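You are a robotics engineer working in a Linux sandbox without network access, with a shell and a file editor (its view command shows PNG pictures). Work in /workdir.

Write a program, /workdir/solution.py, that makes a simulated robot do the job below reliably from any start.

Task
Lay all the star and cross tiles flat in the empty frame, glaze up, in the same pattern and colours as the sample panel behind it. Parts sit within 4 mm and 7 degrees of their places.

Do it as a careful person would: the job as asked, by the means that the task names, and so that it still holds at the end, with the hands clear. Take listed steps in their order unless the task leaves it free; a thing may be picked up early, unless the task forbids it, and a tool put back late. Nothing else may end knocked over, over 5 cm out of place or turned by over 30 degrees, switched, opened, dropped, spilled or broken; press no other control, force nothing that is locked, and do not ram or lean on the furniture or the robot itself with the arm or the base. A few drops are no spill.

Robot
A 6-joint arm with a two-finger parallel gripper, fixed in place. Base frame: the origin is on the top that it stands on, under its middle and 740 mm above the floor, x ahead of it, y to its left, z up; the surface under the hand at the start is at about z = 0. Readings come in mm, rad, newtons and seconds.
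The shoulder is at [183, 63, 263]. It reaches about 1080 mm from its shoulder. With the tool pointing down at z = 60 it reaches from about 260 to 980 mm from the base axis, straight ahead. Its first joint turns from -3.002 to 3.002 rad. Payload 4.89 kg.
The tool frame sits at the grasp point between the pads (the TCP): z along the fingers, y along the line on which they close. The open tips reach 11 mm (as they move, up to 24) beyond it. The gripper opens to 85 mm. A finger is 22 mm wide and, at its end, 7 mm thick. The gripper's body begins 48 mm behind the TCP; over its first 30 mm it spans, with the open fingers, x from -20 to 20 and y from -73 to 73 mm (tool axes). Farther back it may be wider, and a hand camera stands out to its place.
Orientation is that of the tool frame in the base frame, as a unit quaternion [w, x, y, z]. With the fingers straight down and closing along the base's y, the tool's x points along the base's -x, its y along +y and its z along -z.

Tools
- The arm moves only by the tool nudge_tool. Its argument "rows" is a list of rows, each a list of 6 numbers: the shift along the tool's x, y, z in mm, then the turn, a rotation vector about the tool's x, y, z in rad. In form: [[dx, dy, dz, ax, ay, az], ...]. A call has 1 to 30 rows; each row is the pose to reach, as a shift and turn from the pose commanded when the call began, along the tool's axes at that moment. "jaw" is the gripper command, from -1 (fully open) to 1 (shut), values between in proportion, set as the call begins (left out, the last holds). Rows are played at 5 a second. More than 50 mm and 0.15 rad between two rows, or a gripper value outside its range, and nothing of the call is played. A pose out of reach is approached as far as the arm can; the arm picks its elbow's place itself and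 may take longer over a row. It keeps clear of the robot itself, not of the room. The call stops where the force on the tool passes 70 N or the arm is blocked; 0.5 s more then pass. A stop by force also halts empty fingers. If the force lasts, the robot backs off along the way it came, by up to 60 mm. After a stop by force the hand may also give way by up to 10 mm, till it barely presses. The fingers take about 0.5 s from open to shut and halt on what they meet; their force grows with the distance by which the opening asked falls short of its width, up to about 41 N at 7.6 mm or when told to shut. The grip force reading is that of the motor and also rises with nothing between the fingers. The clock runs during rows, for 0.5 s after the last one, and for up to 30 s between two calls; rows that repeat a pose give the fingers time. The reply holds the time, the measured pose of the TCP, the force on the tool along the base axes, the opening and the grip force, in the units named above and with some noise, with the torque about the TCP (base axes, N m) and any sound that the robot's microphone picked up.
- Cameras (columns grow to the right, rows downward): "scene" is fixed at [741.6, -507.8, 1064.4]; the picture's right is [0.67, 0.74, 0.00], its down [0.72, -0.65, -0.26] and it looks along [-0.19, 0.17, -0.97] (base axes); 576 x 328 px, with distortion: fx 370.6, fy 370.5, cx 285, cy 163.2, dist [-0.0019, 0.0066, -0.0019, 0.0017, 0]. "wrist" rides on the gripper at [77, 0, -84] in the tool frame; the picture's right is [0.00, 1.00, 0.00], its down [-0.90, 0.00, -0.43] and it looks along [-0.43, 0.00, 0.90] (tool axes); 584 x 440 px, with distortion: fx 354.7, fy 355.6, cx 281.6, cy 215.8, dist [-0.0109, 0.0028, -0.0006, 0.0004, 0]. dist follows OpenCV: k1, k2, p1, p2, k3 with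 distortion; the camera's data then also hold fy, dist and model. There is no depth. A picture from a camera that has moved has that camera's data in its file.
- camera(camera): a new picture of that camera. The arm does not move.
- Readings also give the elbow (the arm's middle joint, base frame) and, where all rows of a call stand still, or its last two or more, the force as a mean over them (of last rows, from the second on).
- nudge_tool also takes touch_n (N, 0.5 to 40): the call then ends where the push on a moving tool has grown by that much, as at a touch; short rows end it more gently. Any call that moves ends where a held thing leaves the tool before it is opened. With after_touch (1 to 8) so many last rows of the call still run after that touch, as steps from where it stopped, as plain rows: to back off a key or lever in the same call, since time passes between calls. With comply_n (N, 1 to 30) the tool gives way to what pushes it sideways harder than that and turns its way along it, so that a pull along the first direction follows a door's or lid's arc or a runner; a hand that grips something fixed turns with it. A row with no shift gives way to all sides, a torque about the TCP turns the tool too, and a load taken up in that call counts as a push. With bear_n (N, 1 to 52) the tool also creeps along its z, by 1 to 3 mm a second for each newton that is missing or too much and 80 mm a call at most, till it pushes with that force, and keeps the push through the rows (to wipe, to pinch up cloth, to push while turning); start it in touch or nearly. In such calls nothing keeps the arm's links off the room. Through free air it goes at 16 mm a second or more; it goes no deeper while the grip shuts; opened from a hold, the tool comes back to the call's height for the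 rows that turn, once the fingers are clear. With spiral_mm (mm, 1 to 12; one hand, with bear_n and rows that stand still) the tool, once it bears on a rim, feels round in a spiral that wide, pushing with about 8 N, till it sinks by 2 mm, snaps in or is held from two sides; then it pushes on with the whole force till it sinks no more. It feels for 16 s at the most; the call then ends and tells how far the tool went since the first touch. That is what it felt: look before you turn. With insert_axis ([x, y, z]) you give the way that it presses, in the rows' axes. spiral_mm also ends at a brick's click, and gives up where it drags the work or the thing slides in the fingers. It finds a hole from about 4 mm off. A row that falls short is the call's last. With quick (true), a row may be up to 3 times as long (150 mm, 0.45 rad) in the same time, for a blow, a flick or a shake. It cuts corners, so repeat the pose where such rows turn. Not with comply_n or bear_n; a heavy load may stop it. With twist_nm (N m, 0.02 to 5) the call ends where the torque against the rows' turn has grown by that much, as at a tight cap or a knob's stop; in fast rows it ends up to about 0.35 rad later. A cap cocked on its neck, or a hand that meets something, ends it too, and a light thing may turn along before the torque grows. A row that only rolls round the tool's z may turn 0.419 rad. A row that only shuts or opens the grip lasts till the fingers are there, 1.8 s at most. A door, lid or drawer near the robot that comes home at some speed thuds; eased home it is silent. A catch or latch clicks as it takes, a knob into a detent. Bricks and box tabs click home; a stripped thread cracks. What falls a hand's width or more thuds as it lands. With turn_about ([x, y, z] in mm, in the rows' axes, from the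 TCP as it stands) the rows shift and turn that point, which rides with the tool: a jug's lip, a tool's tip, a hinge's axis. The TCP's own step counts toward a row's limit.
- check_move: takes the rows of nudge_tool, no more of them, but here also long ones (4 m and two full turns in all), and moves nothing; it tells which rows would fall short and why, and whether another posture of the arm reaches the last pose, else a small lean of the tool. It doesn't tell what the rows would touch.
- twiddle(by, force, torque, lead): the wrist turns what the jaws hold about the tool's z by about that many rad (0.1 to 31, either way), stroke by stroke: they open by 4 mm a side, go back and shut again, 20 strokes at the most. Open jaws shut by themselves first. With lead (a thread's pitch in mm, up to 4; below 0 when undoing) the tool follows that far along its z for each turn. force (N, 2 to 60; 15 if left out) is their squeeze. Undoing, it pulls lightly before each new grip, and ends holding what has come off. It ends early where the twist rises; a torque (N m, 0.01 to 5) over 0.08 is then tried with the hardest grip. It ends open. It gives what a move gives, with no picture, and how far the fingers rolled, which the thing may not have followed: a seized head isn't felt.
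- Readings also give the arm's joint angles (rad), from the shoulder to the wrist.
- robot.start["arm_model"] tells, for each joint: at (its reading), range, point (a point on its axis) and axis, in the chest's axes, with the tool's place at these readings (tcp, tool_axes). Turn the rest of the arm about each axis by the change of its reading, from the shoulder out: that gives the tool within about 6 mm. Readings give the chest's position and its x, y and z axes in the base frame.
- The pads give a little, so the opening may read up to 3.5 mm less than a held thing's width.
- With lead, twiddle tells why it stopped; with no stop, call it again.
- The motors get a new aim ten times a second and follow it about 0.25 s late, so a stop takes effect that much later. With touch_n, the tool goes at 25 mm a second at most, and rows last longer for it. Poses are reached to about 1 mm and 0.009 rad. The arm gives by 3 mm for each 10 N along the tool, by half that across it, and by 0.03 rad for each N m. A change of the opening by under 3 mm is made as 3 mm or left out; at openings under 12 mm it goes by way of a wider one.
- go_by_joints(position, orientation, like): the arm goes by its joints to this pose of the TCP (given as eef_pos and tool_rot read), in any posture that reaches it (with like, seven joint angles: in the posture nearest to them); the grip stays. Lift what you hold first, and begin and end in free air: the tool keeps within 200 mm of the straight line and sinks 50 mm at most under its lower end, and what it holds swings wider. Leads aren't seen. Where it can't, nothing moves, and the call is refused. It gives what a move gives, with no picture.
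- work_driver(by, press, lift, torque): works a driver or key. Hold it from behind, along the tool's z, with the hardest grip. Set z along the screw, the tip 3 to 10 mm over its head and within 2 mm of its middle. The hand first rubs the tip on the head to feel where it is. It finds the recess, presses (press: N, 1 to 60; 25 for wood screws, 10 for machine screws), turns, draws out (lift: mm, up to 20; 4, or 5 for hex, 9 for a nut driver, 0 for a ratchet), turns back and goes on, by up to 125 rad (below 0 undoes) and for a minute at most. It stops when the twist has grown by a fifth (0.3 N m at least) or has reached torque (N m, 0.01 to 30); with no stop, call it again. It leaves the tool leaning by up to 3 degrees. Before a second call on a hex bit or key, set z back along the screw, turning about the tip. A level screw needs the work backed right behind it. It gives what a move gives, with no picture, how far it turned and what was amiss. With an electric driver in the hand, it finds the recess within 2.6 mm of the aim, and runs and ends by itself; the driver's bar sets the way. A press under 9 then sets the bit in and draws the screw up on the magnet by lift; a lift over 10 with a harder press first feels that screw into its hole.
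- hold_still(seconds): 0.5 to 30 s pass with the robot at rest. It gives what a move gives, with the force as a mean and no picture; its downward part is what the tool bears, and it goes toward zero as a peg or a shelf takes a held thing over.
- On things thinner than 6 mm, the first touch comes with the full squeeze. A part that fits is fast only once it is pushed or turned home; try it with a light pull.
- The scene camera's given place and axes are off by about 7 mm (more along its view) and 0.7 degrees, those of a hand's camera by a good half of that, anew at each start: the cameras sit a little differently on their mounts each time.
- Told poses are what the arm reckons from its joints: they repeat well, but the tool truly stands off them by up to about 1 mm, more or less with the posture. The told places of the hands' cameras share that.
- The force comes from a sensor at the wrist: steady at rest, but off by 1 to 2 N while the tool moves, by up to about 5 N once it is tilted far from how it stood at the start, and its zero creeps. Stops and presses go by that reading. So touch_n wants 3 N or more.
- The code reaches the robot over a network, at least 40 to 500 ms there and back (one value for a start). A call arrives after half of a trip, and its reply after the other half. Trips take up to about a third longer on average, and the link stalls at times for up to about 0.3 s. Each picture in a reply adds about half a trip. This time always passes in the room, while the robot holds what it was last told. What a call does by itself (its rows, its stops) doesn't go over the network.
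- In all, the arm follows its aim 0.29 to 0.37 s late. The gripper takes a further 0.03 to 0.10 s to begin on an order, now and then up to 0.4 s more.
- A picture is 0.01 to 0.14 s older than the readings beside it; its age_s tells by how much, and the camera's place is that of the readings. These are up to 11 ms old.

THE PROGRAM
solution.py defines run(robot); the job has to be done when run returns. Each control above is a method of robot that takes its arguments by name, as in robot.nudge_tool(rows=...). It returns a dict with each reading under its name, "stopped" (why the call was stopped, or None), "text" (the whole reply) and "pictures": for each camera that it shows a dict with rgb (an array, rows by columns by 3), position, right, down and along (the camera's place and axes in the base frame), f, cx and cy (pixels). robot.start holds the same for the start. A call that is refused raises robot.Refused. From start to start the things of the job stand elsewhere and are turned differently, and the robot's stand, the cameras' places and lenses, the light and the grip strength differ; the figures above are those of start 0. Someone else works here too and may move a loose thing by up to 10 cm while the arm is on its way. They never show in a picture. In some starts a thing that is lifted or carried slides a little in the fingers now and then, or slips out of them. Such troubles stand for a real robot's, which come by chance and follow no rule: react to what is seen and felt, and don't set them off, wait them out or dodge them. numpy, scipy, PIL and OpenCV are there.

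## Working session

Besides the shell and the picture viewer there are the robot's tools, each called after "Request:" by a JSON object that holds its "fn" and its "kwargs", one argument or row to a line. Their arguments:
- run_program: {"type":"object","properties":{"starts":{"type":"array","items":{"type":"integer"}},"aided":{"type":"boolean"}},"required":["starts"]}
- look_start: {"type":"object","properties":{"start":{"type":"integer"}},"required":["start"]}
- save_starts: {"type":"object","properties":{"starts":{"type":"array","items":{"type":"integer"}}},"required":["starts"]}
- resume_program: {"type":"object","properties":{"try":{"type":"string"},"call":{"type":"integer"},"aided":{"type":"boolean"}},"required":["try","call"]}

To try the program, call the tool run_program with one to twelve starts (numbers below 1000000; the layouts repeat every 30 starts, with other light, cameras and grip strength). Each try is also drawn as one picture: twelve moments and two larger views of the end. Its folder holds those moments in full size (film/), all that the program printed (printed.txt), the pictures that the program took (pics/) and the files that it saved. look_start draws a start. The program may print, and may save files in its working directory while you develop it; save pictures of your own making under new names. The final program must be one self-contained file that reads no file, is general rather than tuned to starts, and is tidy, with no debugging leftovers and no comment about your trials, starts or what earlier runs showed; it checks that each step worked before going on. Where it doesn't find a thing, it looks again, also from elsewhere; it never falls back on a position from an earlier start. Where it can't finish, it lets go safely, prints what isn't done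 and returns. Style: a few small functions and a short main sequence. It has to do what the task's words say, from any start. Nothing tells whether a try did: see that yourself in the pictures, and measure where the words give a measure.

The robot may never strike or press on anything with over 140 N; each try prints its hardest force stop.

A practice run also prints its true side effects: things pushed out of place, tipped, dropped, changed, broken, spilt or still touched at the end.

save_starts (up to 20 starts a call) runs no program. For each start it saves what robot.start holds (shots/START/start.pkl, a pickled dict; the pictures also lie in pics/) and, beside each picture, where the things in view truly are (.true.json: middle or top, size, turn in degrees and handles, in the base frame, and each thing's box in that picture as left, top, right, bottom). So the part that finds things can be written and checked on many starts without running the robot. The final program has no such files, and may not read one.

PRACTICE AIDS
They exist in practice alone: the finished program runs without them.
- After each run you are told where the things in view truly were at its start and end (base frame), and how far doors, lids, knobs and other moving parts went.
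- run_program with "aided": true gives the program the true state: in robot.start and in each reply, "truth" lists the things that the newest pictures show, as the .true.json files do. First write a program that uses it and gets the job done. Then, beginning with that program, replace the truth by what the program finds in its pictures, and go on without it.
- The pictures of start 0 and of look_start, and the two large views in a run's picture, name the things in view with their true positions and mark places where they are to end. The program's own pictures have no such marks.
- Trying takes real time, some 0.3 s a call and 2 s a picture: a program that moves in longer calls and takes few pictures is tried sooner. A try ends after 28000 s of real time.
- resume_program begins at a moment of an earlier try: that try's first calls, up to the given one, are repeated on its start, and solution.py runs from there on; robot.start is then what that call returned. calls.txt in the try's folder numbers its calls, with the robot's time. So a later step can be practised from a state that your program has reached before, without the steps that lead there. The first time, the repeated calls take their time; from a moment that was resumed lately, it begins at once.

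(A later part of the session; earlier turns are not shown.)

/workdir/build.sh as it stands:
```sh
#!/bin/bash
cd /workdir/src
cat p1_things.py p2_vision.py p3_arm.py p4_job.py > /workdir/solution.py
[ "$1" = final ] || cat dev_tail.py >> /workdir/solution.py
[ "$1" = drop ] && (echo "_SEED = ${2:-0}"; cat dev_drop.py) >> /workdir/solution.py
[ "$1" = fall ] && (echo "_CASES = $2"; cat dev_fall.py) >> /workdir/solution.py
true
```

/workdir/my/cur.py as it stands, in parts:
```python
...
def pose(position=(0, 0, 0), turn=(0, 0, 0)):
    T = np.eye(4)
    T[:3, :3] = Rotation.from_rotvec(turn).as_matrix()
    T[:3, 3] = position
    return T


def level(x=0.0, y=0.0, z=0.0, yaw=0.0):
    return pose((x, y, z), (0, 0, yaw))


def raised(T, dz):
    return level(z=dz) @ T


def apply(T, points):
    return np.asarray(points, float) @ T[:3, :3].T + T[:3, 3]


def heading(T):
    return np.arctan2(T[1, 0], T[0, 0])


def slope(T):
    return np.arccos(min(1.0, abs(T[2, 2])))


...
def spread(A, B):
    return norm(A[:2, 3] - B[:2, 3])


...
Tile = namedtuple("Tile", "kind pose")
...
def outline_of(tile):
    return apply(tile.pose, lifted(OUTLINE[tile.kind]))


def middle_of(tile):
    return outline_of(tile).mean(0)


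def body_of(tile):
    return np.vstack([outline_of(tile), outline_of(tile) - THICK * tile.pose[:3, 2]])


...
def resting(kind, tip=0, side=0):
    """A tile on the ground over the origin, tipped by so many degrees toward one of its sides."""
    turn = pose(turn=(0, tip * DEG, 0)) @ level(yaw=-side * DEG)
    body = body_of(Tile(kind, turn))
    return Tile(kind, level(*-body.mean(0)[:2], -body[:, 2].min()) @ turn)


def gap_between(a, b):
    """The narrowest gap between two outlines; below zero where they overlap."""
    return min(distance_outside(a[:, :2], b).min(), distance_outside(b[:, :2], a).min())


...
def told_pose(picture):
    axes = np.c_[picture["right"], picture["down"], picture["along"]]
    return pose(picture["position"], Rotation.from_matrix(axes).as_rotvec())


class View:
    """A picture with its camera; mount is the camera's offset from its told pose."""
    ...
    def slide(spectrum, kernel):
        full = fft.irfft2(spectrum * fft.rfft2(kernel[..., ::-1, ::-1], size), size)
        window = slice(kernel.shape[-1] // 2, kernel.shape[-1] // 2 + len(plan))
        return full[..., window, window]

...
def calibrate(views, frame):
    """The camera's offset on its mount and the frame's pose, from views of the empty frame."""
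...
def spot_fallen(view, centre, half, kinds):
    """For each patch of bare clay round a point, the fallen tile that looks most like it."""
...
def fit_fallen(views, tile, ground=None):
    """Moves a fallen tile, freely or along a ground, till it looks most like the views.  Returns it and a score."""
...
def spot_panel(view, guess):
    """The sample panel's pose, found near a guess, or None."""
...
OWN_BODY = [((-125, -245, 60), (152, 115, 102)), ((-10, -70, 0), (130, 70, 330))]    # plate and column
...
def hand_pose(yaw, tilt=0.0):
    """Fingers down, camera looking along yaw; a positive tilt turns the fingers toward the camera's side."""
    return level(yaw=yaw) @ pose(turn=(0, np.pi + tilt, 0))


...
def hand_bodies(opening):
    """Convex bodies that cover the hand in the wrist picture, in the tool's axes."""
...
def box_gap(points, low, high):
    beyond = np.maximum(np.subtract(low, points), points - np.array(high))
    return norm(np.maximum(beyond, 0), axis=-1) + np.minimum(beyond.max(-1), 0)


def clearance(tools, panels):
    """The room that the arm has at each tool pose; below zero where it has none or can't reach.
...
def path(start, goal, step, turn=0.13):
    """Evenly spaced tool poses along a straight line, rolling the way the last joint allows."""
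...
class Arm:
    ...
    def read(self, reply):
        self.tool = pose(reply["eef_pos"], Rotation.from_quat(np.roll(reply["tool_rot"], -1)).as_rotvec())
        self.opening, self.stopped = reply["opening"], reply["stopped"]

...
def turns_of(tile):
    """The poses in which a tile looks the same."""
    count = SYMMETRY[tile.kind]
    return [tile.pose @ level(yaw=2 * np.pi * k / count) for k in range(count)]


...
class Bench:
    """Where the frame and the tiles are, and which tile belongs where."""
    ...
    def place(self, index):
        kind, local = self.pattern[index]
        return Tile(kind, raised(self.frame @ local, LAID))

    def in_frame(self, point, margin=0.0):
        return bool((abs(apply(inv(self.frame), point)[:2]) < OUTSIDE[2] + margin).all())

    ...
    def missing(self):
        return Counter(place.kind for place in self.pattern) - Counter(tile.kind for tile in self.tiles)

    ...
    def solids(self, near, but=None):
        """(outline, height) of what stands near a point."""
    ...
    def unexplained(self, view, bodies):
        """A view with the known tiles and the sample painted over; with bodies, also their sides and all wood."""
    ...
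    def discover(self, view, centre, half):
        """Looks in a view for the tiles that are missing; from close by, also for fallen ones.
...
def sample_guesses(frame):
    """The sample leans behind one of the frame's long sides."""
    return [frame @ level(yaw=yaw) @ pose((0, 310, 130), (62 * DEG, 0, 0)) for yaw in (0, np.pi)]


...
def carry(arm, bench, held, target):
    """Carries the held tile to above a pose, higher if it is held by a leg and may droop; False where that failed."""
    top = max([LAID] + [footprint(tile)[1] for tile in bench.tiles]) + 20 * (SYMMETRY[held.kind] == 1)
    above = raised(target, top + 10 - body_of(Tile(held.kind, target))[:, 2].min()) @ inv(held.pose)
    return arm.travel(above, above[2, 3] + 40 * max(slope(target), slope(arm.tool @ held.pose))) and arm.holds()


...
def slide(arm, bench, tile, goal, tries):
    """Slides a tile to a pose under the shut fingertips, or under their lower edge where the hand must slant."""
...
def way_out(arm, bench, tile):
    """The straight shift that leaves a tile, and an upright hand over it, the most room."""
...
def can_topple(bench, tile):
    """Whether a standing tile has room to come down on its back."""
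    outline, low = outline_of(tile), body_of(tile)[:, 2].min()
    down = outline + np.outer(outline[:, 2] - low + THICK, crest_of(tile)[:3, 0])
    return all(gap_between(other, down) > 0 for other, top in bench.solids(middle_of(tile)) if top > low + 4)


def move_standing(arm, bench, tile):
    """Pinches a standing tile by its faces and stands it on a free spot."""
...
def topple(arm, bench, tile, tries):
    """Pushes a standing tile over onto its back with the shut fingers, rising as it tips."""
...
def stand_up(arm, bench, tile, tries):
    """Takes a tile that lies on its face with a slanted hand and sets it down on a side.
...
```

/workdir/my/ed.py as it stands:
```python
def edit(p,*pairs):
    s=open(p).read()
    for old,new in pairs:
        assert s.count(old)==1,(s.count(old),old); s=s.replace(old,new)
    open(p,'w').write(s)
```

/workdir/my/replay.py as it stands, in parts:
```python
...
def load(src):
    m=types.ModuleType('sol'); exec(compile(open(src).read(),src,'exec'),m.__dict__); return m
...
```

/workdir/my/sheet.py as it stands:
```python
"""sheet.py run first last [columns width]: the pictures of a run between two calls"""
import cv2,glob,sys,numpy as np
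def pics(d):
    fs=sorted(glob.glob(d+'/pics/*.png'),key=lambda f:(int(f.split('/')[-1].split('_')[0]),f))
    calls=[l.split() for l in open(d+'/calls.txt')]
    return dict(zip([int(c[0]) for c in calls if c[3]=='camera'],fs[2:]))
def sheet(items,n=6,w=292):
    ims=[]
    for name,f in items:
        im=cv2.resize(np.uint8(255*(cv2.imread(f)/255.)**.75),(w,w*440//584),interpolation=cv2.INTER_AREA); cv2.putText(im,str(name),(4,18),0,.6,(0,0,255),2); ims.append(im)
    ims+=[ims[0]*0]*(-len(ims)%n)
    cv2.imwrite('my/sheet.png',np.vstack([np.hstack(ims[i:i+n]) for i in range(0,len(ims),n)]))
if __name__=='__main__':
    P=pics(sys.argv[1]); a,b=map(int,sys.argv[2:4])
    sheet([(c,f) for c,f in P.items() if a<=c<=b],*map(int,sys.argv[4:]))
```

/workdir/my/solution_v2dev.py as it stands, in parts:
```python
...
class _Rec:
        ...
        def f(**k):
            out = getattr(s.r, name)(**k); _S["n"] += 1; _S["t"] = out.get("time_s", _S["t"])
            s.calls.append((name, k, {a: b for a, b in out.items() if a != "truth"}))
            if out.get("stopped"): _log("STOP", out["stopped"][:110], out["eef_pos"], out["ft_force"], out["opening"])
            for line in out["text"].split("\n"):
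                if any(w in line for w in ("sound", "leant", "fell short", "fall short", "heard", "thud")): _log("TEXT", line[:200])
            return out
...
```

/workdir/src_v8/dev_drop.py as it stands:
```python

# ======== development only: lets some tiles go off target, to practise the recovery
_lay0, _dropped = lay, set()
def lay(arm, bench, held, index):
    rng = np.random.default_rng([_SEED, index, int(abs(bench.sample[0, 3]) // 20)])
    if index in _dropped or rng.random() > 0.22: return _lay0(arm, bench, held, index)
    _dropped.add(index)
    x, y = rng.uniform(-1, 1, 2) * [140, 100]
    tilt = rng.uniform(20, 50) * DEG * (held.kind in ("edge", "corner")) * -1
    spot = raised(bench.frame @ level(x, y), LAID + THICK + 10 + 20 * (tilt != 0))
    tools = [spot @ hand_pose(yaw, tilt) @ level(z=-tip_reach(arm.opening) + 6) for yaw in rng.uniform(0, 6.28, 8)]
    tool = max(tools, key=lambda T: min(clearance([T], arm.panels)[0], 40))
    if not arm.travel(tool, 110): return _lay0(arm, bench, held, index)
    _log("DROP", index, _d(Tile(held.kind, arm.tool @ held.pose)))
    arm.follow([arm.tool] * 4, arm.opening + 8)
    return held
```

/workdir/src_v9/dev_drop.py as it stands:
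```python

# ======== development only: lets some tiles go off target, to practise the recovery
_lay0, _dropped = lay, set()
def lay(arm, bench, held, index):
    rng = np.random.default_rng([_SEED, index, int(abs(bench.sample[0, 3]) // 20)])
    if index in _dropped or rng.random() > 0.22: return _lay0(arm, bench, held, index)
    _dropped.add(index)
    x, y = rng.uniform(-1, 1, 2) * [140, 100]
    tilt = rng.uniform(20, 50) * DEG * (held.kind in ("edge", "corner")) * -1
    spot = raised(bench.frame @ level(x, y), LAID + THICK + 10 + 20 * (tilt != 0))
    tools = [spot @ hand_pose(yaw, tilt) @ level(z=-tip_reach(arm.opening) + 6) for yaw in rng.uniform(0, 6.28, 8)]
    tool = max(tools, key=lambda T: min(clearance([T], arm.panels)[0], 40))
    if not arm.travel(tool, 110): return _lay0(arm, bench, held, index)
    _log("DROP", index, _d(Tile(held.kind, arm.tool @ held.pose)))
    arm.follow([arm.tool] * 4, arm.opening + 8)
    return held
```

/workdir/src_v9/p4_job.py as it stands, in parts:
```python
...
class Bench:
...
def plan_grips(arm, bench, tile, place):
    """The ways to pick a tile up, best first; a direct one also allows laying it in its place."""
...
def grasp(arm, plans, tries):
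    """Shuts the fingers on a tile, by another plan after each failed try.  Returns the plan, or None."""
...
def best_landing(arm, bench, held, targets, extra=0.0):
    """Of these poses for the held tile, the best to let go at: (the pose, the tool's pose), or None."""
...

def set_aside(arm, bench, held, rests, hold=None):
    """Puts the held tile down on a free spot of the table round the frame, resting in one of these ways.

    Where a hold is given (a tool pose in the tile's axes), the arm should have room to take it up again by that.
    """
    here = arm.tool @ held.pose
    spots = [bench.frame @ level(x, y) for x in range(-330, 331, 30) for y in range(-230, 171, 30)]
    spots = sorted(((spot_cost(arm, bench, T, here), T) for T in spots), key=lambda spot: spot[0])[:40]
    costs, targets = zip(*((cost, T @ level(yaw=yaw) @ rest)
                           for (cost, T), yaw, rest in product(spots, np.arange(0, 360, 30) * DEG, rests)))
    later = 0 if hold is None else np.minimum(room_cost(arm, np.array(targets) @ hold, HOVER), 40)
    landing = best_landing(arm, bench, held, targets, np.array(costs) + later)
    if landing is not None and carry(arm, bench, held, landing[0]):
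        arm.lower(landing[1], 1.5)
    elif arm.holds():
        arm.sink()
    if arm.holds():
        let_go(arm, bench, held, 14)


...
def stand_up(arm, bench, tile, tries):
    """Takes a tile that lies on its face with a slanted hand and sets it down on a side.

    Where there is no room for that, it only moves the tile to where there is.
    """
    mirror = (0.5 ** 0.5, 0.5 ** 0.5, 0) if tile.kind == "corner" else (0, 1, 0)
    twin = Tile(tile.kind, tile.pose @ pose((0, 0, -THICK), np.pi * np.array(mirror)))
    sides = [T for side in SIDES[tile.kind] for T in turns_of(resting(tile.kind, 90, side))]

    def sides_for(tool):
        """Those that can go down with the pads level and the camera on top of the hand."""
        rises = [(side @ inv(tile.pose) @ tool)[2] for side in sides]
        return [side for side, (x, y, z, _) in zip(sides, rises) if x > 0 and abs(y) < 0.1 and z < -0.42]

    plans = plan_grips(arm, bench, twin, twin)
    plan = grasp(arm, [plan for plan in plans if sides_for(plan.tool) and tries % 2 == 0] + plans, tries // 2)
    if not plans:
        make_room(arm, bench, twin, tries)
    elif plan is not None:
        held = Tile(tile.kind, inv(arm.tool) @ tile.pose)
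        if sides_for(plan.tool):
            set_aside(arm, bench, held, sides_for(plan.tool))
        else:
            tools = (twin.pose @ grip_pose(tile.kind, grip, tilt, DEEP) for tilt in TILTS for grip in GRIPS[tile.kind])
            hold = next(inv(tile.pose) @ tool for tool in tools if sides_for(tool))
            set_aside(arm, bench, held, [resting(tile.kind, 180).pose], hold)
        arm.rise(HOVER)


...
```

```bash
cd /workdir && cp solution.py my/cur.py && cat > my/t61.py <<'E'
"""Kinematic dry run of stand_up on the state of start 50."""
import sys,glob,json,cv2,numpy as np,time,pickle
sys.path.insert(0,'my'); import replay
from sheet import pics
from scipy.spatial.transform import Rotation
np.set_printoptions(suppress=True,precision=1,linewidth=220)
m=replay.load(sys.argv[1] if len(sys.argv)>1 else 'my/cur.py')
def pic(f):
    p=json.load(open(f[:-4]+'.json')); p['rgb']=cv2.imread(f)[:,:,::-1].copy()
    for k in ('position','right','down','along','dist'): p[k]=np.array(p[k],float)
    return p
camera=pickle.load(open('my/layouts.pkl','rb'))[0]['camera']
P=pics('runs/036_start50'); cs=sorted(P)
def tool_at(c): return m.told_pose(pic(P[c]))@m.inv(camera)
def view(c,mount=np.eye(4)):
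    return m.View(pic(P[c]),mount,[m.apply(tool_at(c),b) for b in m.hand_bodies(85)])
class Dry(m.Arm):
    def __init__(s,tool,panels,hub):
        s.tool,s.panels,s.hub,s.asked,s.opening,s.stopped,s.camera,s.mount=tool,panels,hub,85,85,None,camera,np.eye(4); s.log=[]
    def follow(s,tools,opening=None,**o):
        if opening is not None: s.asked=s.opening=min(opening,85)
        s.tool=tools[-1]; return True
    def can_reach(s,*t): return True
    def grip(s,width=0.): s.asked,s.opening=max(width-14,0),width
    def sink(s): s.log.append('SINK')
if __name__=='__main__':
    mount,frame,q=m.calibrate([view(c) for c in cs[:4]],m.level(290,-535,0,np.radians(-87)))
    b=m.Bench(frame); panel=m.spot_panel(view(cs[4],mount),m.sample_guesses(frame)[0]); b.sample=panel
    b.pattern=m.CROSS_PLACES+[m.Tile(*s) for s in zip(['white','yellow','blue','blue','yellow','white'],m.STAR_PLACES)]
    b.tiles=[m.Tile(k,m.level(x,y,14,np.radians(a))) for k,x,y,a in (('white',309,-179,7),('yellow',165,-314,0),('blue',420,-315,17),('blue',177,-209,17),('yellow',505,-204,17),('edge',294,-903,-96),('cross',150,-900,0),('cross',170,-770,0))]
    cases=[]
    for c in (186,214,242,270,299,326,354,381):
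        vs=[b.unexplained(view(k,mount),True) for k in (c,c+2)]
        eye=vs[0].eye; ray=(tool_at(c)@camera)[:3,:3]@[0,-.1,1]; pt=eye+ray*(7-eye[2])/ray[2]
        t=max((m.fit_fallen(vs,t,0) for t in m.spot_fallen(vs[0],pt,70,['edge'])),key=lambda o:o[1])[0]
        cases.append((c,t.pose,tool_at(c+2)))
    pickle.dump((frame,panel,[(t.kind,t.pose) for t in b.tiles],cases),open('my/t61.pkl','wb'))
    bl=m.best_landing
    def best(*a,**k):
        r=bl(*a,**k); print('   landing',None if r is None else (r[0][:3,3],r[1][:3,3],r[1][:3,2]*10,m.clearance([r[1]],[panel]))); return r
    m.best_landing=best
    for c,T,tool in cases:
        arm=Dry(tool,[panel],frame[:3,3]); t=m.Tile('edge',T); print(c,m.middle_of(t),round(m.heading(T)/m.DEG))
        g=m.grasp
        def gr(*a):
            p=g(*a); print('   plan',p and (round(p.cost,1),p.tool[:3,3],p.tool[:3,2]*10,m.clearance([p.tool],[panel]))); return p
        m.grasp=gr; t0=time.time(); bb=m.copy(b); bb.tiles=list(b.tiles); m.stand_up(arm,bb,t,0); m.grasp=g
        print('   ',arm.log,round(time.time()-t0,1))
E
python3 my/t61.py; grep -n "SIDES\|def resting" -A3 src/p1_things.py src/p2_vision.py | head -50
```

```text
186 [ 435.5 -838.6    0. ] -91
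   plan (np.float64(21.6), array([ 415.9, -838.1,   29. ]), array([ 4.4, -0.1, -9. ]), array([38.3]))
   landing (array([ 280.2, -325.3,   -1. ]), array([ 309.1, -323.4,   35.1]), array([-9. , -0.6, -4.4]), array([18.7]))
    [] 0.4
214 [ 466.  -765.8    0. ] -87
   plan (np.float64(21.3), array([ 446.5, -766.8,   29. ]), array([ 4.4,  0.2, -9. ]), array([38.3]))
   landing (array([ 280.2, -325.3,   -1. ]), array([ 309.1, -323.4,   35.1]), array([-9. , -0.6, -4.4]), array([18.7]))
    [] 0.4
242 [ 408.1 -799.3    0. ] -86
   plan (np.float64(21.3), array([ 388.6, -800.7,   29. ]), array([ 4.4,  0.3, -9. ]), array([38.3]))
   landing (array([ 280.2, -325.3,   -1. ]), array([ 309.1, -323.4,   35.1]), array([-9. , -0.6, -4.4]), array([18.7]))
    [] 0.3
270 [ 346.2 -773.1    0. ] -86
   plan (np.float64(21.3), array([ 326.6, -774.4,   29. ]), array([ 4.4,  0.3, -9. ]), array([38.3]))
   landing (array([ 280.2, -325.3,   -1. ]), array([ 309.1, -323.4,   35.1]), array([-9. , -0.6, -4.4]), array([18.7]))
    [] 0.4
299 [ 324.5 -772.9    0. ] -79
   plan (np.float64(21.1), array([ 305.3, -776.6,   29. ]), array([ 4.3,  0.8, -9. ]), array([38.3]))
   landing (array([ 280.2, -325.3,   -1. ]), array([ 309.1, -323.4,   35.1]), array([-9. , -0.6, -4.4]), array([18.7]))
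    [] 0.4
326 [ 257.6 -778.8    0. ] -86
   plan (np.float64(21.3), array([ 238., -780.,   29.]), array([ 4.4,  0.3, -9. ]), array([38.3]))
   landing (array([ 280.2, -325.3,   -1. ]), array([ 309.1, -323.4,   35.1]), array([-9. , -0.6, -4.4]), array([18.7]))
    [] 0.4
354 [ 195.4 -752.3    0. ] -85
   plan None
    [] 0.3
381 [ 137.  -787.5    0. ] -86
   plan (np.float64(24.2), array([ 113.2, -789.3,   28.2]), array([ 6.1,  0.5, -7.9]), array([45.1]))
   landing (array([  93.5, -818.1,    0. ]), array([  54.2, -820.6,   29.2]), array([ 6.1,  0.4, -7.9]), array([46.1]))
    [] 0.4
src/p1_things.py:111:SIDES = {"cross": [45], "edge": [-90, 45, 135], "corner": [-90, 180, 45],    # those that it can stand on
src/p1_things.py-112-         **{kind: [22.5] for kind in STARS}}
src/p1_things.py-113-BEVEL = 0.8                              # the painted face stands this far above the outline
src/p1_things.py-114-STAR_PETAL = [[7.8, 0], [18.0, -3.2], [22.85, -2.4], [28.1, 0], [22.85, 2.4], [18.0, 3.2]]
--
src/p1_things.py:176:def resting(kind, tip=0, side=0):
src/p1_things.py-177-    """A tile on the ground over the origin, tipped by so many degrees toward one of its sides."""
src/p1_things.py-178-    turn = pose(turn=(0, tip * DEG, 0)) @ level(yaw=-side * DEG)
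src/p1_things.py-179-    body = body_of(Tile(kind, turn))
--
src/p2_vision.py:274:    rests = [resting(kind, *way) for kind in kinds for way in [(180, 0)] + [(90, side) for side in SIDES[kind]]]
src/p2_vision.py-275-    for k in [k for k in np.argsort(-patches[:, cv2.CC_STAT_AREA]) if 60 < patches[k, cv2.CC_STAT_AREA] < 2000][:4]:
src/p2_vision.py-276-        plane = ground @ level(*2 * (middles[k] - len(clay) // 2))
src/p2_vision.py-277-        plan, options = hues(view.plan(plane, 74, 2)[0]), []
```

```bash
cd /workdir && python3 - <<'E'
import pickle,numpy as np
np.set_printoptions(suppress=True,precision=1,linewidth=200)
L=pickle.load(open('my/layouts.pkl','rb')); print(type(L),len(L)); k=L[0]
for a,b in k.items(): print(a,type(b),(len(b) if hasattr(b,'__len__') else b))
print(list(L)[:40] if isinstance(L,dict) else '')
print(k.get('tiles')[:2] if 'tiles' in k else '')
E
cat src/dev_fall.py; sed -n 165,200p src/p1_things.py
```

```text
<class 'dict'> 20
mount <class 'numpy.ndarray'> 4
camera <class 'numpy.ndarray'> 4
frame <class 'numpy.ndarray'> 4
sample <class 'numpy.ndarray'> 4
pattern <class 'list'> 18
tiles <class 'list'> 18
[12, 11, 10, 9, 7, 6, 5, 4, 3, 2, 1, 0, 19, 18, 15, 14, 8, 17, 16, 13]
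[('edge', array([[   1. ,   -0.2,    0. ,  904.1],
       [   0.2,    1. ,   -0. , -150.9],
       [  -0. ,    0. ,    1. ,   14. ],
       [   0. ,    0. ,    0. ,    1. ]])), ('edge', array([[   1. ,    0.2,    0. ,  750.6],
       [  -0.2,    1. ,   -0. , -249.2],
       [  -0. ,    0. ,    1. ,   14. ],
       [   0. ,    0. ,    0. ,    1. ]]))]

# ======== development only: stands tiles up and lays them on their faces, to practise the righting
def _upset(arm, bench, tile, side, over):
    tile = look_closely(arm, bench, tile, tile)
    if tile is None: return
    sides = [T for s in ([side] if side is not None else SIDES[tile.kind]) for T in turns_of(resting(tile.kind, 90, s))]
    def sides_for(plan):
        rises = [(s @ inv(tile.pose) @ plan.tool)[2] for s in sides]
        return [s for s, (x, y, z, _) in zip(sides, rises) if x > 0 and abs(y) < 0.1 and z < -0.42]
    plan = grasp(arm, [p for p in plan_grips(arm, bench, tile, tile) if sides_for(p)], 0)
    if plan is None: return _log("no upset grasp", _d(tile))
    bench.forget(tile)
    set_aside(arm, bench, Tile(tile.kind, inv(arm.tool) @ tile.pose), sides_for(plan)); arm.rise(HOVER)
    up = bench.tiles.pop()
    if over:
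        mirror = (0.5 ** 0.5, 0.5 ** 0.5, 0) if tile.kind == "corner" else (0, 1, 0)
        topple(arm, bench, Tile(up.kind, up.pose @ pose((0, 0, -THICK), np.pi * np.array(mirror))), 0)
    _log("UPSET", _d(up), "over" if over else "")
    look_for(arm, bench, middle_of(up))

def _run(robot):
    arm = Arm(robot); bench = Bench(find_frame(arm)); read_sample(arm, bench); survey(arm, bench)
    for kind, over in _CASES:
        tile = min((t for t in bench.tiles if t.kind == kind and lies_flat(t)), key=lambda t: abs(norm(t.pose[:2, 3]) - 600))
        _upset(arm, bench, tile, None, over)
        for n in range(5):
            down = [t for t in bench.tiles if fallen(t)]
            if not down: break
            turn_tile(arm, bench, down[0], n // 2)
        _log("RESULT", kind, over, dict(bench.missing()), [_d(t) for t in bench.tiles if not lies_flat(t)])
        if bench.missing(): survey(arm, bench)
    withdraw(arm)
    """Whether a tile stands on a side or lies on its face."""
    return tile.pose[2, 2] < 0.5


def footprint(tile):
    """What a tile covers from above, and its height."""
    body = body_of(tile)
    cover = cv2.convexHull(np.float32(body[:, :2]))[:, 0] if fallen(tile) else outline_of(tile)[:, :2]
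    return cover, body[:, 2].max()


def resting(kind, tip=0, side=0):
    """A tile on the ground over the origin, tipped by so many degrees toward one of its sides."""
    turn = pose(turn=(0, tip * DEG, 0)) @ level(yaw=-side * DEG)
    body = body_of(Tile(kind, turn))
    return Tile(kind, level(*-body.mean(0)[:2], -body[:, 2].min()) @ turn)


def gap_between(a, b):
    """The narrowest gap between two outlines; below zero where they overlap."""
    return min(distance_outside(a[:, :2], b).min(), distance_outside(b[:, :2], a).min())


def polygon_edges(polygon, mix, step=2.5, margin=2.0, z=0.0):
    """Points along a polygon's sides with their outward normals."""
    points, normals = [], []
    for a, b in zip(polygon, np.roll(polygon, -1, 0)):
        length = norm(b - a)
        along = (b - a) / length
        for s in np.linspace(margin, length - margin, max(1, round(length / step) - 1)):
            points.append([*(a + s * along), z])
            normals.append([along[1], -along[0], 0])
    return Edges(np.array(points), np.array(normals), np.tile(mix, (len(points), 1)))


def joined(parts):
```

```bash
cd /workdir && nproc && cat > my/t62.py <<'E'
"""Kinematic Monte Carlo: rounds needed to stand a face-down tile up."""
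import os; os.environ['OMP_NUM_THREADS']=os.environ['OPENBLAS_NUM_THREADS']='1'
import sys; sys.path.insert(0,'my')
from t61 import *
from collections import Counter
from multiprocessing import Pool
L=pickle.load(open('my/layouts.pkl','rb'))
def case(seed):
    rng=np.random.default_rng(seed); l=L[seed%20]
    b=m.Bench(l['frame']); b.sample=l['sample']; b.pattern=[m.Tile(*p) for p in l['pattern']]
    tiles=[m.Tile(*t) for t in l['tiles']]
    tiles.sort(key=lambda t:(t.kind in m.STARS,m.spread(t.pose,b.frame)))
    n=rng.integers(18); free=list(range(18)); b.tiles=tiles[n+1:]
    for t in tiles[:n]:
        k=next(k for k in free if b.pattern[k].kind==t.kind); free.remove(k); b.tiles.append(b.place(k))
    kind=tiles[n].kind
    for _ in range(300):
        s=rng.uniform(0,1); p=s*b.frame[:2,3]+(1-s)*tiles[n].pose[:2,3]+rng.normal(0,35,2)
        t=m.Tile(kind,m.level(*p,0,rng.uniform(0,6.3))@m.resting(kind,180).pose)
        if not b.in_frame(m.middle_of(t),20) and m.norm(p)>290 and all(m.gap_between(o,m.outline_of(t))>3 for o,_ in b.solids(m.middle_of(t))): break
    else: return seed,kind,'skip',''
    arm=Dry(m.level(*p,200)@m.hand_pose(np.arctan2(p[1],p[0])),[b.sample],b.frame[:3,3]); tried=[]; hist=''
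    m.make_room=lambda *a:arm.log.append('ROOM')
    for r in range(12):
        tries=sum(m.spread(o.pose,t.pose)<10 for o in tried); tried.append(t)
        if tries>=5: return seed,kind,'gave up',hist
        arm.log=[]; k=len(b.tiles); t0=time.time()
        m.stand_up(arm,b,t,tries)
        if 'ROOM' in arm.log: return seed,kind,'room',hist
        if len(b.tiles)>k:
            t=b.tiles.pop(); t=m.Tile(kind,m.raised(t.pose,-m.body_of(t)[:,2].min()))
            if m.slope(t.pose)>.8: return seed,kind,r+1,hist
            hist+='S' if 'SINK' in arm.log else 'm'
        else: hist+='-'
    return seed,kind,'many',hist
if __name__=='__main__':
    R=Pool().map(case,range(int(os.environ.get('N',200))),1)
    print(sorted(Counter(str(r[2]) for r in R).items()))
    print('sinks',sum(r[3].count('S') for r in R))
    print([r for r in R if r[2] not in (1,2,'skip','room')])
E
time python3 my/t62.py
```

```text
2
[('1', 169), ('2', 29), ('3', 1), ('room', 1)]
sinks 1
[(132, 'white', 3, 'Sm')]
real	1m6.930s
user	2m11.730s
sys	0m0.433s
```

```bash
cd /workdir && cat > my/t63.py <<'E'
"""Adds the layouts of run 036 to the stock of layouts."""
import sys; sys.path.insert(0,'my')
import t61; from t61 import *
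L=pickle.load(open('my/layouts.pkl','rb'))
F={20:(290,-535,-87),21:(522,-237,1),22:(534,252,-1),23:(525,260,2),24:(527,171,2),25:(210,536,47),26:(190,557,41),27:(541,238,1),28:(539,256,1),29:(270,-528,-91)}
for k,(x,y,a) in F.items():
    t61.P=pics(f'runs/036_start{k+30}'); cs=sorted(t61.P)
    mount,frame,q=m.calibrate([view(c) for c in cs[:4]],m.level(x,y,0,np.radians(a)))
    b=m.Bench(frame); b.sample=m.spot_panel(view(cs[4],mount),m.sample_guesses(frame)[0])
    b.pattern=[m.Tile(*p) for p in L[0]['pattern']]
    for c in cs[5:13]:
        v=view(c,mount); ray=(tool_at(c)@camera)[:3,:3]@[0,-.1,1]
        if b.missing(): b.discover(v,v.eye+ray*(14-v.eye[2])/ray[2],300)
    print(k,round(q,2),len(b.tiles),[m.middle_of(t)[:2] for t in b.tiles if t.kind=='white'])
    if len(b.tiles)==18: L[k]=dict(mount=mount,camera=camera,frame=frame,sample=b.sample,pattern=L[0]['pattern'],tiles=[(t.kind,t.pose) for t in b.tiles])
pickle.dump(L,open('my/layouts30.pkl','wb')); print(sorted(L)); print([(k,l['frame'][:2,3],round(m.heading(l['frame'])/m.DEG)) for k,l in sorted(L.items())])
E
python3 my/t63.py
```

```text
20 0.99 18 [array([ 311.2, -282.5]), array([ 309.1, -179.6])]
21 0.98 18 [array([ 192.6, -190.4]), array([ 317.8, -202.4])]
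22 0.99 18 [array([319.4, 293.7]), array([205.1, 309.6])]
23 0.99 18 [array([292.5, 254.7]), array([177.4, 310.2])]Traceback (most recent call last):
  File "/workdir/my/t63.py", line 13, in <module>
    if b.missing(): b.discover(v,v.eye+ray*(14-v.eye[2])/ray[2],300)
                    ~~~~~~~~~~^^^^^^^^^^^^^^^^^^^^^^^^^^^^^^^^^^^^^^
  File "my/cur.py", line 1013, in discover
    rest, bare = self.unexplained(view, False), self.unexplained(view, True)
                 ~~~~~~~~~~~~~~~~^^^^^^^^^^^^^
  File "my/cur.py", line 994, in unexplained
    rest.erase([apply(self.sample, lifted(OUTSIDE))])
                ~~~~~^^^^^^^^^^^^^^^^^^^^^^^^^^^^^^
  File "my/cur.py", line 42, in apply
    return np.asarray(points, float) @ T[:3, :3].T + T[:3, 3]
                                       ~^^^^^^^^
TypeError: 'NoneType' object is not subscriptable
```

```bash
cd /workdir && sed -i 's/b.sample=m.spot_panel(view(cs\[4\],mount),m.sample_guesses(frame)\[0\])/b.sample=next(p for c in cs[4:9] for p in [m.spot_panel(view(c,mount),m.sample_guesses(frame)[0])] if p is not None)/; s/cs\[5:13\]/cs[5:15]/' my/t63.py && python3 my/t63.py && sed -i "s#my/layouts.pkl','rb'))#my/layouts30.pkl','rb')); KEYS=eval(os.environ.get('KEYS','sorted(L)'))#; s/l=L\[seed%20\]/l=L[KEYS[seed%len(KEYS)]]/" my/t62.py && KEYS=[20,29] N=120 python3 my/t62.py
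```

```text
20 0.99 18 [array([ 311.2, -282.5]), array([ 309.1, -179.6])]
21 0.98 18 [array([ 192.6, -190.4]), array([ 317.8, -202.4])]
22 0.99 18 [array([319.4, 293.7]), array([205.1, 309.6])]
23 0.99 18 [array([292.5, 254.7]), array([177.4, 310.2])]
24 0.99 18 [array([316.4, 293.7]), array([197.3, 255.9])]
25 1.0 18 [array([-71.2, 360.6]), array([  3.2, 442.4])]
26 1.0 18 [array([-92. , 349.8]), array([ -4.7, 420.6])]
27 0.99 18 [array([213.1, 308.6]), array([318. , 272.9])]
28 1.0 18 [array([186.8, 307.1]), array([310.4, 256.5])]
29 0.98 18 [array([ 313.2, -302. ]), array([ 310.4, -193.4])]
[0, 1, 2, 3, 4, 5, 6, 7, 8, 9, 10, 11, 12, 13, 14, 15, 16, 17, 18, 19, 20, 21, 22, 23, 24, 25, 26, 27, 28, 29]
[(0, array([ 541.9, -232.6]), 0), (1, array([ 566.8, -181.8]), -44), (2, array([ 278.7, -536.9]), -94), (3, array([527.7, 226.8]), 3), (4, array([ 532.5, -269.8]), 2), (5, array([183.8, 565.1]), 45), (6, array([215.9, 541.3]), 51), (7, array([ 524.6, -248. ]), 3), (8, array([477.3, 209.2]), -1), (9, array([183.8, 565.1]), 45), (10, array([523.3, 210.1]), 0), (11, array([ 565.3, -184. ]), -45), (12, array([356.1, 523.6]), 95), (13, array([193.1, 562.4]), 46), (14, array([536.6, 218.8]), 1), (15, array([305.8, 527.8]), 93), (16, array([ 562.2, -177. ]), -44), (17, array([ 535.2, -260.5]), 0), (18, array([192.3, 552.7]), 44), (19, array([ 249.2, -488. ]), -91), (20, array([ 290.5, -535. ]), -86), (21, array([ 522.4, -237.3]), 1), (22, array([534.3, 252. ]), -1), (23, array([526. , 259.3]), 2), (24, array([527.1, 172. ]), 2), (25, array([209.1, 535.6]), 47), (26, array([190.1, 556.7]), 41), (27, array([540.6, 238.2]), 1), (28, array([537.8, 255.7]), 1), (29, array([ 270.6, -528.1]), -91)]
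[('1', 86), ('11', 2), ('12', 1), ('2', 15), ('3', 1), ('7', 2), ('9', 1), ('gave up', 2), ('many', 8), ('room', 2)]
sinks 85
[(12, 'edge', 'many', 'SmSmSmSmSmSm'), (16, 'edge', 'many', 'SmSmSmSmSmSm'), (23, 'corner', 3, 'Sm'), (27, 'corner', 7, 'SmSmSm'), (28, 'edge', 12, 'mSmSmSmSmSm'), (40, 'cross', 11, 'SmSmSmSmSm'), (46, 'edge', 9, 'SmSmSmSm'), (58, 'edge', 'many', 'mSmSmSmSmSmS'), (64, 'edge', 11, 'SmSmSmSmSm'), (69, 'corner', 7, 'SmSmSm'), (70, 'edge', 'many', 'SmSmSmSmSmSm'), (76, 'cross', 'gave up', 'SmSmSmSmSmS'), (84, 'edge', 'many', 'SmSmSmSmSmSm'), (88, 'edge', 'many', 'SmSmSmSmSmSm'), (90, 'edge', 'many', 'mSmSmSmSmSmm'), (106, 'edge', 'many', 'mSmSmSmSmSmS'), (110, 'cross', 'gave up', 'SmSmSmSmSmS')]
```

```bash
cd /workdir && python3 - <<'E'
import sys; sys.path.insert(0,'my')
from ed import edit
edit('src/p4_job.py',
('''def set_aside(arm, bench, held, rests, hold=None):
    """Puts the held tile down on a free spot of the table round the frame, resting in one of these ways.

    Where a hold is given (a tool pose in the tile's axes), the arm should have room to take it up again by that.
    """
    here = arm.tool @ held.pose
    spots =''','''def free_landing(arm, bench, held, here, rests, hold=None):
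    """The best landing on the table round the frame for a tile that is to rest in one of these ways, or None.

    Where a hold is given (a tool pose in the tile's axes), the arm should have room to take it up again by that.
    """
    spots ='''),
('''    landing = best_landing(arm, bench, held, targets, np.array(costs) + later)
    if landing is not None and carry''','''    return best_landing(arm, bench, held, targets, np.array(costs) + later)


def set_aside(arm, bench, held, rests, hold=None):
    """Puts the held tile down on a free spot, or else right where it is."""
    landing = free_landing(arm, bench, held, arm.tool @ held.pose, rests, hold)
    if landing is not None and carry'''),
('''    plans = plan_grips(arm, bench, twin, twin)
    plan = grasp(arm, [plan for plan in plans if sides_for(plan.tool) and tries % 2 == 0] + plans, tries // 2)
''','''    def can_stand(tool):
        held, rests = Tile(tile.kind, inv(tool) @ tile.pose), sides_for(tool)
        return bool(rests) and free_landing(arm, bench, held, tile.pose, rests) is not None

    plans = plan_grips(arm, bench, twin, twin)
    plan = grasp(arm, [plan for plan in plans if tries % 2 == 0 and can_stand(plan.tool)] + plans, tries // 2)
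'''),
('''        if sides_for(plan.tool):
            set_aside''','''        if can_stand(plan.tool):
            set_aside'''),
('''            hold = next(inv(tile.pose) @ tool for tool in tools if sides_for(tool))
''','''            hold = next((inv(tile.pose) @ tool for tool in tools if can_stand(tool)), None)
'''))
E
cat src/p1_things.py src/p2_vision.py src/p3_arm.py src/p4_job.py > my/new.py; python3 my/t61.py my/new.py | grep -v "landing None" | cut -c1-150 | awk '/plan|^[0-9]|\[\]|SINK/'; time KEYS=[20,29] N=120 python3 my/t62.py my/new.py
```

```text
186 [ 435.5 -838.6    0. ] -91
   plan (np.float64(21.6), array([ 415.9, -838.1,   29. ]), array([ 4.4, -0.1, -9. ]), array([38.3]))
    [] 1.8
214 [ 466.  -765.8    0. ] -87
   plan (np.float64(21.3), array([ 446.5, -766.8,   29. ]), array([ 4.4,  0.2, -9. ]), array([38.3]))
    [] 1.8
242 [ 408.1 -799.3    0. ] -86
   plan (np.float64(21.3), array([ 388.6, -800.7,   29. ]), array([ 4.4,  0.3, -9. ]), array([38.3]))
    [] 1.8
270 [ 346.2 -773.1    0. ] -86
   plan (np.float64(21.3), array([ 326.6, -774.4,   29. ]), array([ 4.4,  0.3, -9. ]), array([38.3]))
    [] 1.8
299 [ 324.5 -772.9    0. ] -79
   plan (np.float64(21.1), array([ 305.3, -776.6,   29. ]), array([ 4.3,  0.8, -9. ]), array([38.3]))
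    [] 1.8
326 [ 257.6 -778.8    0. ] -86
   plan (np.float64(21.3), array([ 238., -780.,   29.]), array([ 4.4,  0.3, -9. ]), array([38.3]))
    [] 1.8
354 [ 195.4 -752.3    0. ] -85
   plan None
    [] 0.3
381 [ 137.  -787.5    0. ] -86
   plan (np.float64(24.2), array([ 113.2, -789.3,   28.2]), array([ 6.1,  0.5, -7.9]), array([45.1]))
    [] 0.7
[('1', 98), ('2', 20), ('room', 2)]
sinks 0
[]
real	4m32.366s
user	8m56.095s
sys	0m1.885s
```

```bash
cd /workdir && python3 - <<'E'
s=open('my/t62.py').read()
s=s.replace("            if m.slope(t.pose)>.8: return seed,kind,r+1,hist\n","""            if m.slope(t.pose)>.8:
                pushed=[]; f=arm.follow
                arm.follow=lambda tools,opening=None,**o:(pushed.append(1) if o.get('touch_n')==5 else 0,f(tools,opening,**o))[1]
                ok=m.can_topple(b,t); m.topple(arm,b,t,0)
                return seed,kind,(r+1 if ok and pushed else f'topple {ok} {bool(pushed)}'),hist
""")
open('my/t62.py','w').write(s)
E
time N=300 timeout 570 python3 my/t62.py my/new.py
```

```text
real	9m30.013s
user	0m0.355s
sys	0m0.046s
```

```bash
cd /workdir && pkill -f t62.py; (N=240 python3 my/t62.py my/new.py > my/t62.out 2>&1; cat my/t62.out)
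```

```text
Still running in the background as job /tmp/bash_jobs.1000/d804d8ad26f5 (pid 12788).
```

```bash
cd /workdir && cat my/t62.out
```

```text
[('1', 197), ('2', 29), ('3', 1), ('room', 1), ('topple False True', 12)]
sinks 1
[(3, 'blue', 'topple False True', ''), (7, 'yellow', 'topple False True', ''), (8, 'yellow', 'topple False True', ''), (67, 'blue', 'topple False True', ''), (82, 'white', 'topple False True', ''), (83, 'yellow', 'topple False True', ''), (104, 'white', 'topple False True', ''), (132, 'white', 3, 'Sm'), (152, 'yellow', 'topple False True', ''), (169, 'white', 'topple False True', ''), (171, 'blue', 'topple False True', ''), (177, 'white', 'topple False True', ''), (209, 'white', 'topple False True', '')]
```

```bash
cd /workdir && python3 - <<'E'
s=open('my/t62.py').read()
s=s.replace("""                ok=m.can_topple(b,t); m.topple(arm,b,t,0)
""","""                tried=[]
                for _ in range(8):
                    tries=sum(m.spread(o.pose,t.pose)<10 for o in tried); tried.append(t)
                    ok=m.can_topple(b,t)
                    if ok==(tries%2==0): break
                    k=len(b.tiles); arm.log=[]; m.move_standing(arm,b,t); hist+='x' if len(b.tiles)==k else 'X' if arm.log else 'M'
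                    if len(b.tiles)>k: t=b.tiles.pop(); t=m.Tile(kind,m.raised(t.pose,-m.body_of(t)[:,2].min()))
                m.topple(arm,b,t,0)
""").replace("range(int(os.environ.get('N',200)))","eval(os.environ.get('SEEDS','range(int(os.environ.get(\"N\",200)))'))").replace("if r[2] not in (1,2,'skip','room')","if r[2] not in (1,2,'skip','room') or 'M' in r[3]")
open('my/t62.py','w').write(s)
E
SEEDS=[3,7,8,67,82,83,104,132,152,169,171,177,209] python3 my/t62.py my/new.py
```

```text
[('1', 8), ('3', 1), ('topple False True', 4)]
sinks 1
[(3, 'blue', 1, 'MM'), (7, 'yellow', 1, 'MM'), (8, 'yellow', 1, 'M'), (67, 'blue', 1, 'MMM'), (82, 'white', 'topple False True', 'MM'), (83, 'yellow', 1, 'M'), (104, 'white', 'topple False True', 'M'), (132, 'white', 3, 'Sm'), (152, 'yellow', 1, 'M'), (169, 'white', 1, 'M'), (171, 'blue', 'topple False True', 'MM'), (177, 'white', 1, 'MM'), (209, 'white', 'topple False True', 'M')]
```

```bash
cd /workdir && cat > my/t64.py <<'E'
"""Kinematic Monte Carlo: rounds needed to lay a glaze-up tile that was moved or dropped."""
import os; os.environ['OMP_NUM_THREADS']=os.environ['OPENBLAS_NUM_THREADS']='1'
import sys; sys.path.insert(0,'my')
from t61 import *
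from collections import Counter
from multiprocessing import Pool
L=pickle.load(open('my/layouts30.pkl','rb')); KEYS=eval(os.environ.get('KEYS','sorted(L)'))
def case(seed):
    rng=np.random.default_rng(seed); l=L[KEYS[seed%len(KEYS)]]
    b=m.Bench(l['frame']); b.sample=l['sample']; b.pattern=[m.Tile(*p) for p in l['pattern']]
    tiles=[m.Tile(*t) for t in l['tiles']]
    tiles.sort(key=lambda t:(t.kind in m.STARS,m.spread(t.pose,b.frame)))
    n=rng.integers(18); free=list(range(18)); b.tiles=tiles[n+1:]
    for t in tiles[:n]:
        k=max((k for k in free if b.pattern[k].kind==t.kind),key=lambda k:m.spread(b.place(k).pose,t.pose)); free.remove(k); b.tiles.append(b.place(k))
    kind=tiles[n].kind; index=max((k for k in free if b.pattern[k].kind==kind),key=lambda k:m.spread(b.place(k).pose,tiles[n].pose))
    for _ in range(300):
        if seed//30%2: s=rng.uniform(0,1); p=s*b.frame[:2,3]+(1-s)*tiles[n].pose[:2,3]+rng.normal(0,35,2)
        else: a=rng.uniform(0,6.3); p=tiles[n].pose[:2,3]+rng.uniform(60,100)*np.array([np.cos(a),np.sin(a)])
        t=m.Tile(kind,m.level(*p,14,rng.uniform(0,6.3)))
        if not b.in_frame(m.middle_of(t),20) and m.box_gap(np.r_[p,70],*m.OWN_BODY[0])>45 and all(m.gap_between(o,m.outline_of(t))>3 for o,_ in b.solids(m.middle_of(t))): break
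    else: return seed,kind,'skip',''
    arm=Dry(m.level(*b.frame[:2,3],120)@m.hand_pose(np.arctan2(p[1],p[0])),[b.sample],b.frame[:3,3]); tried=[]; hist=''
    where=(KEYS[seed%len(KEYS)],tuple(np.int32(p).tolist()))
    for r in range(10):
        tries=sum(m.spread(o.pose,t.pose)<10 for o in tried); tried.append(t)
        if tries>=5: return seed,kind,'gave up',hist,where
        arm.log=[]; plans=m.plan_grips(arm,b,t,b.place(index))
        if not plans:
            shift=m.way_out(arm,b,t); pushed=[]; f=arm.follow
            arm.follow=lambda tools,opening=None,**o:(pushed.append(1) if o.get('bear_n') else 0,f(tools,opening,**o))[1]
            if shift.any(): m.slide(arm,b,t,m.pose(shift)@t.pose,tries)
            arm.follow=f
            if pushed: t=m.Tile(kind,m.pose(shift)@t.pose); hist+='s'; continue
            return seed,kind,'no plan',hist,where
        plan=m.grasp(arm,plans,tries)
        if plan is None: hist+='-'; continue
        held=m.Tile(kind,m.inv(arm.tool)@t.pose)
        if plan.direct:
            landing=m.best_landing(arm,b,held,m.turns_of(b.place(index)))
            if landing is not None and m.carry(arm,b,held,landing[0]): return seed,kind,r+1,hist,where
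            hist+='L'
        m.set_aside(arm,b,held,[m.resting(kind).pose]); hist+='S' if arm.log else 'm'
        t=b.tiles.pop(); t=m.Tile(kind,m.raised(t.pose,-m.body_of(t)[:,2].min()))
    return seed,kind,'many',hist,where
if __name__=='__main__':
    R=Pool().map(case,eval(os.environ['SEEDS']),1)
    print(sorted(Counter(str(r[2]) for r in R).items()))
    for r in R:
        if r[2] not in (1,2,'skip'): print(r)
E
time SEEDS='range(1200)' timeout 560 python3 my/t64.py my/new.py
```

```text
[('1', 1035), ('2', 158), ('3', 3), ('no plan', 4)]
(193, 'edge', 'no plan', '', (13, (326, 1014)))
(378, 'edge', 'no plan', '', (18, (312, 1004)))
(405, 'edge', 3, 'sm', (15, (324, 710)))
(473, 'edge', 'no plan', 's', (23, (699, 270)))
(500, 'edge', 3, 'sm', (20, (328, -969)))
(731, 'edge', 3, 'sm', (11, (1039, -270)))
(734, 'corner', 'no plan', '', (14, (459, 359)))
real	3m18.952s
user	6m33.480s
sys	0m0.359s
```

```bash
cd /workdir && ./build.sh final && python3 my/lint.py && python3 -m pyflakes solution.py 2>&1 | head; cp -r src src_v10; cp solution.py my/solution_final_v10.py; diff my/solution_final_035.py solution.py
```

```text
long matches 28
long stand_up 30
1676 lines
python3.13: No module named pyflakes
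1354,1355c1354,1355
< def set_aside(arm, bench, held, rests, hold=None):
<     """Puts the held tile down on a free spot of the table round the frame, resting in one of these ways.
---
> def free_landing(arm, bench, held, here, rests, hold=None):
>     """The best landing on the table round the frame for a tile that is to rest in one of these ways, or None.
1359d1358
<     here = arm.tool @ held.pose
1365c1364,1369
<     landing = best_landing(arm, bench, held, targets, np.array(costs) + later)
---
>     return best_landing(arm, bench, held, targets, np.array(costs) + later)
> 
> 
> def set_aside(arm, bench, held, rests, hold=None):
>     """Puts the held tile down on a free spot, or else right where it is."""
>     landing = free_landing(arm, bench, held, arm.tool @ held.pose, rests, hold)
1505a1510,1513
>     def can_stand(tool):
>         held, rests = Tile(tile.kind, inv(tool) @ tile.pose), sides_for(tool)
>         return bool(rests) and free_landing(arm, bench, held, tile.pose, rests) is not None
> 
1507c1515
<     plan = grasp(arm, [plan for plan in plans if sides_for(plan.tool) and tries % 2 == 0] + plans, tries // 2)
---
>     plan = grasp(arm, [plan for plan in plans if tries % 2 == 0 and can_stand(plan.tool)] + plans, tries // 2)
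1512c1520
<         if sides_for(plan.tool):
---
>         if can_stand(plan.tool):
1516c1524
<             hold = next(inv(tile.pose) @ tool for tool in tools if sides_for(tool))
---
>             hold = next((inv(tile.pose) @ tool for tool in tools if can_stand(tool)), None)
```

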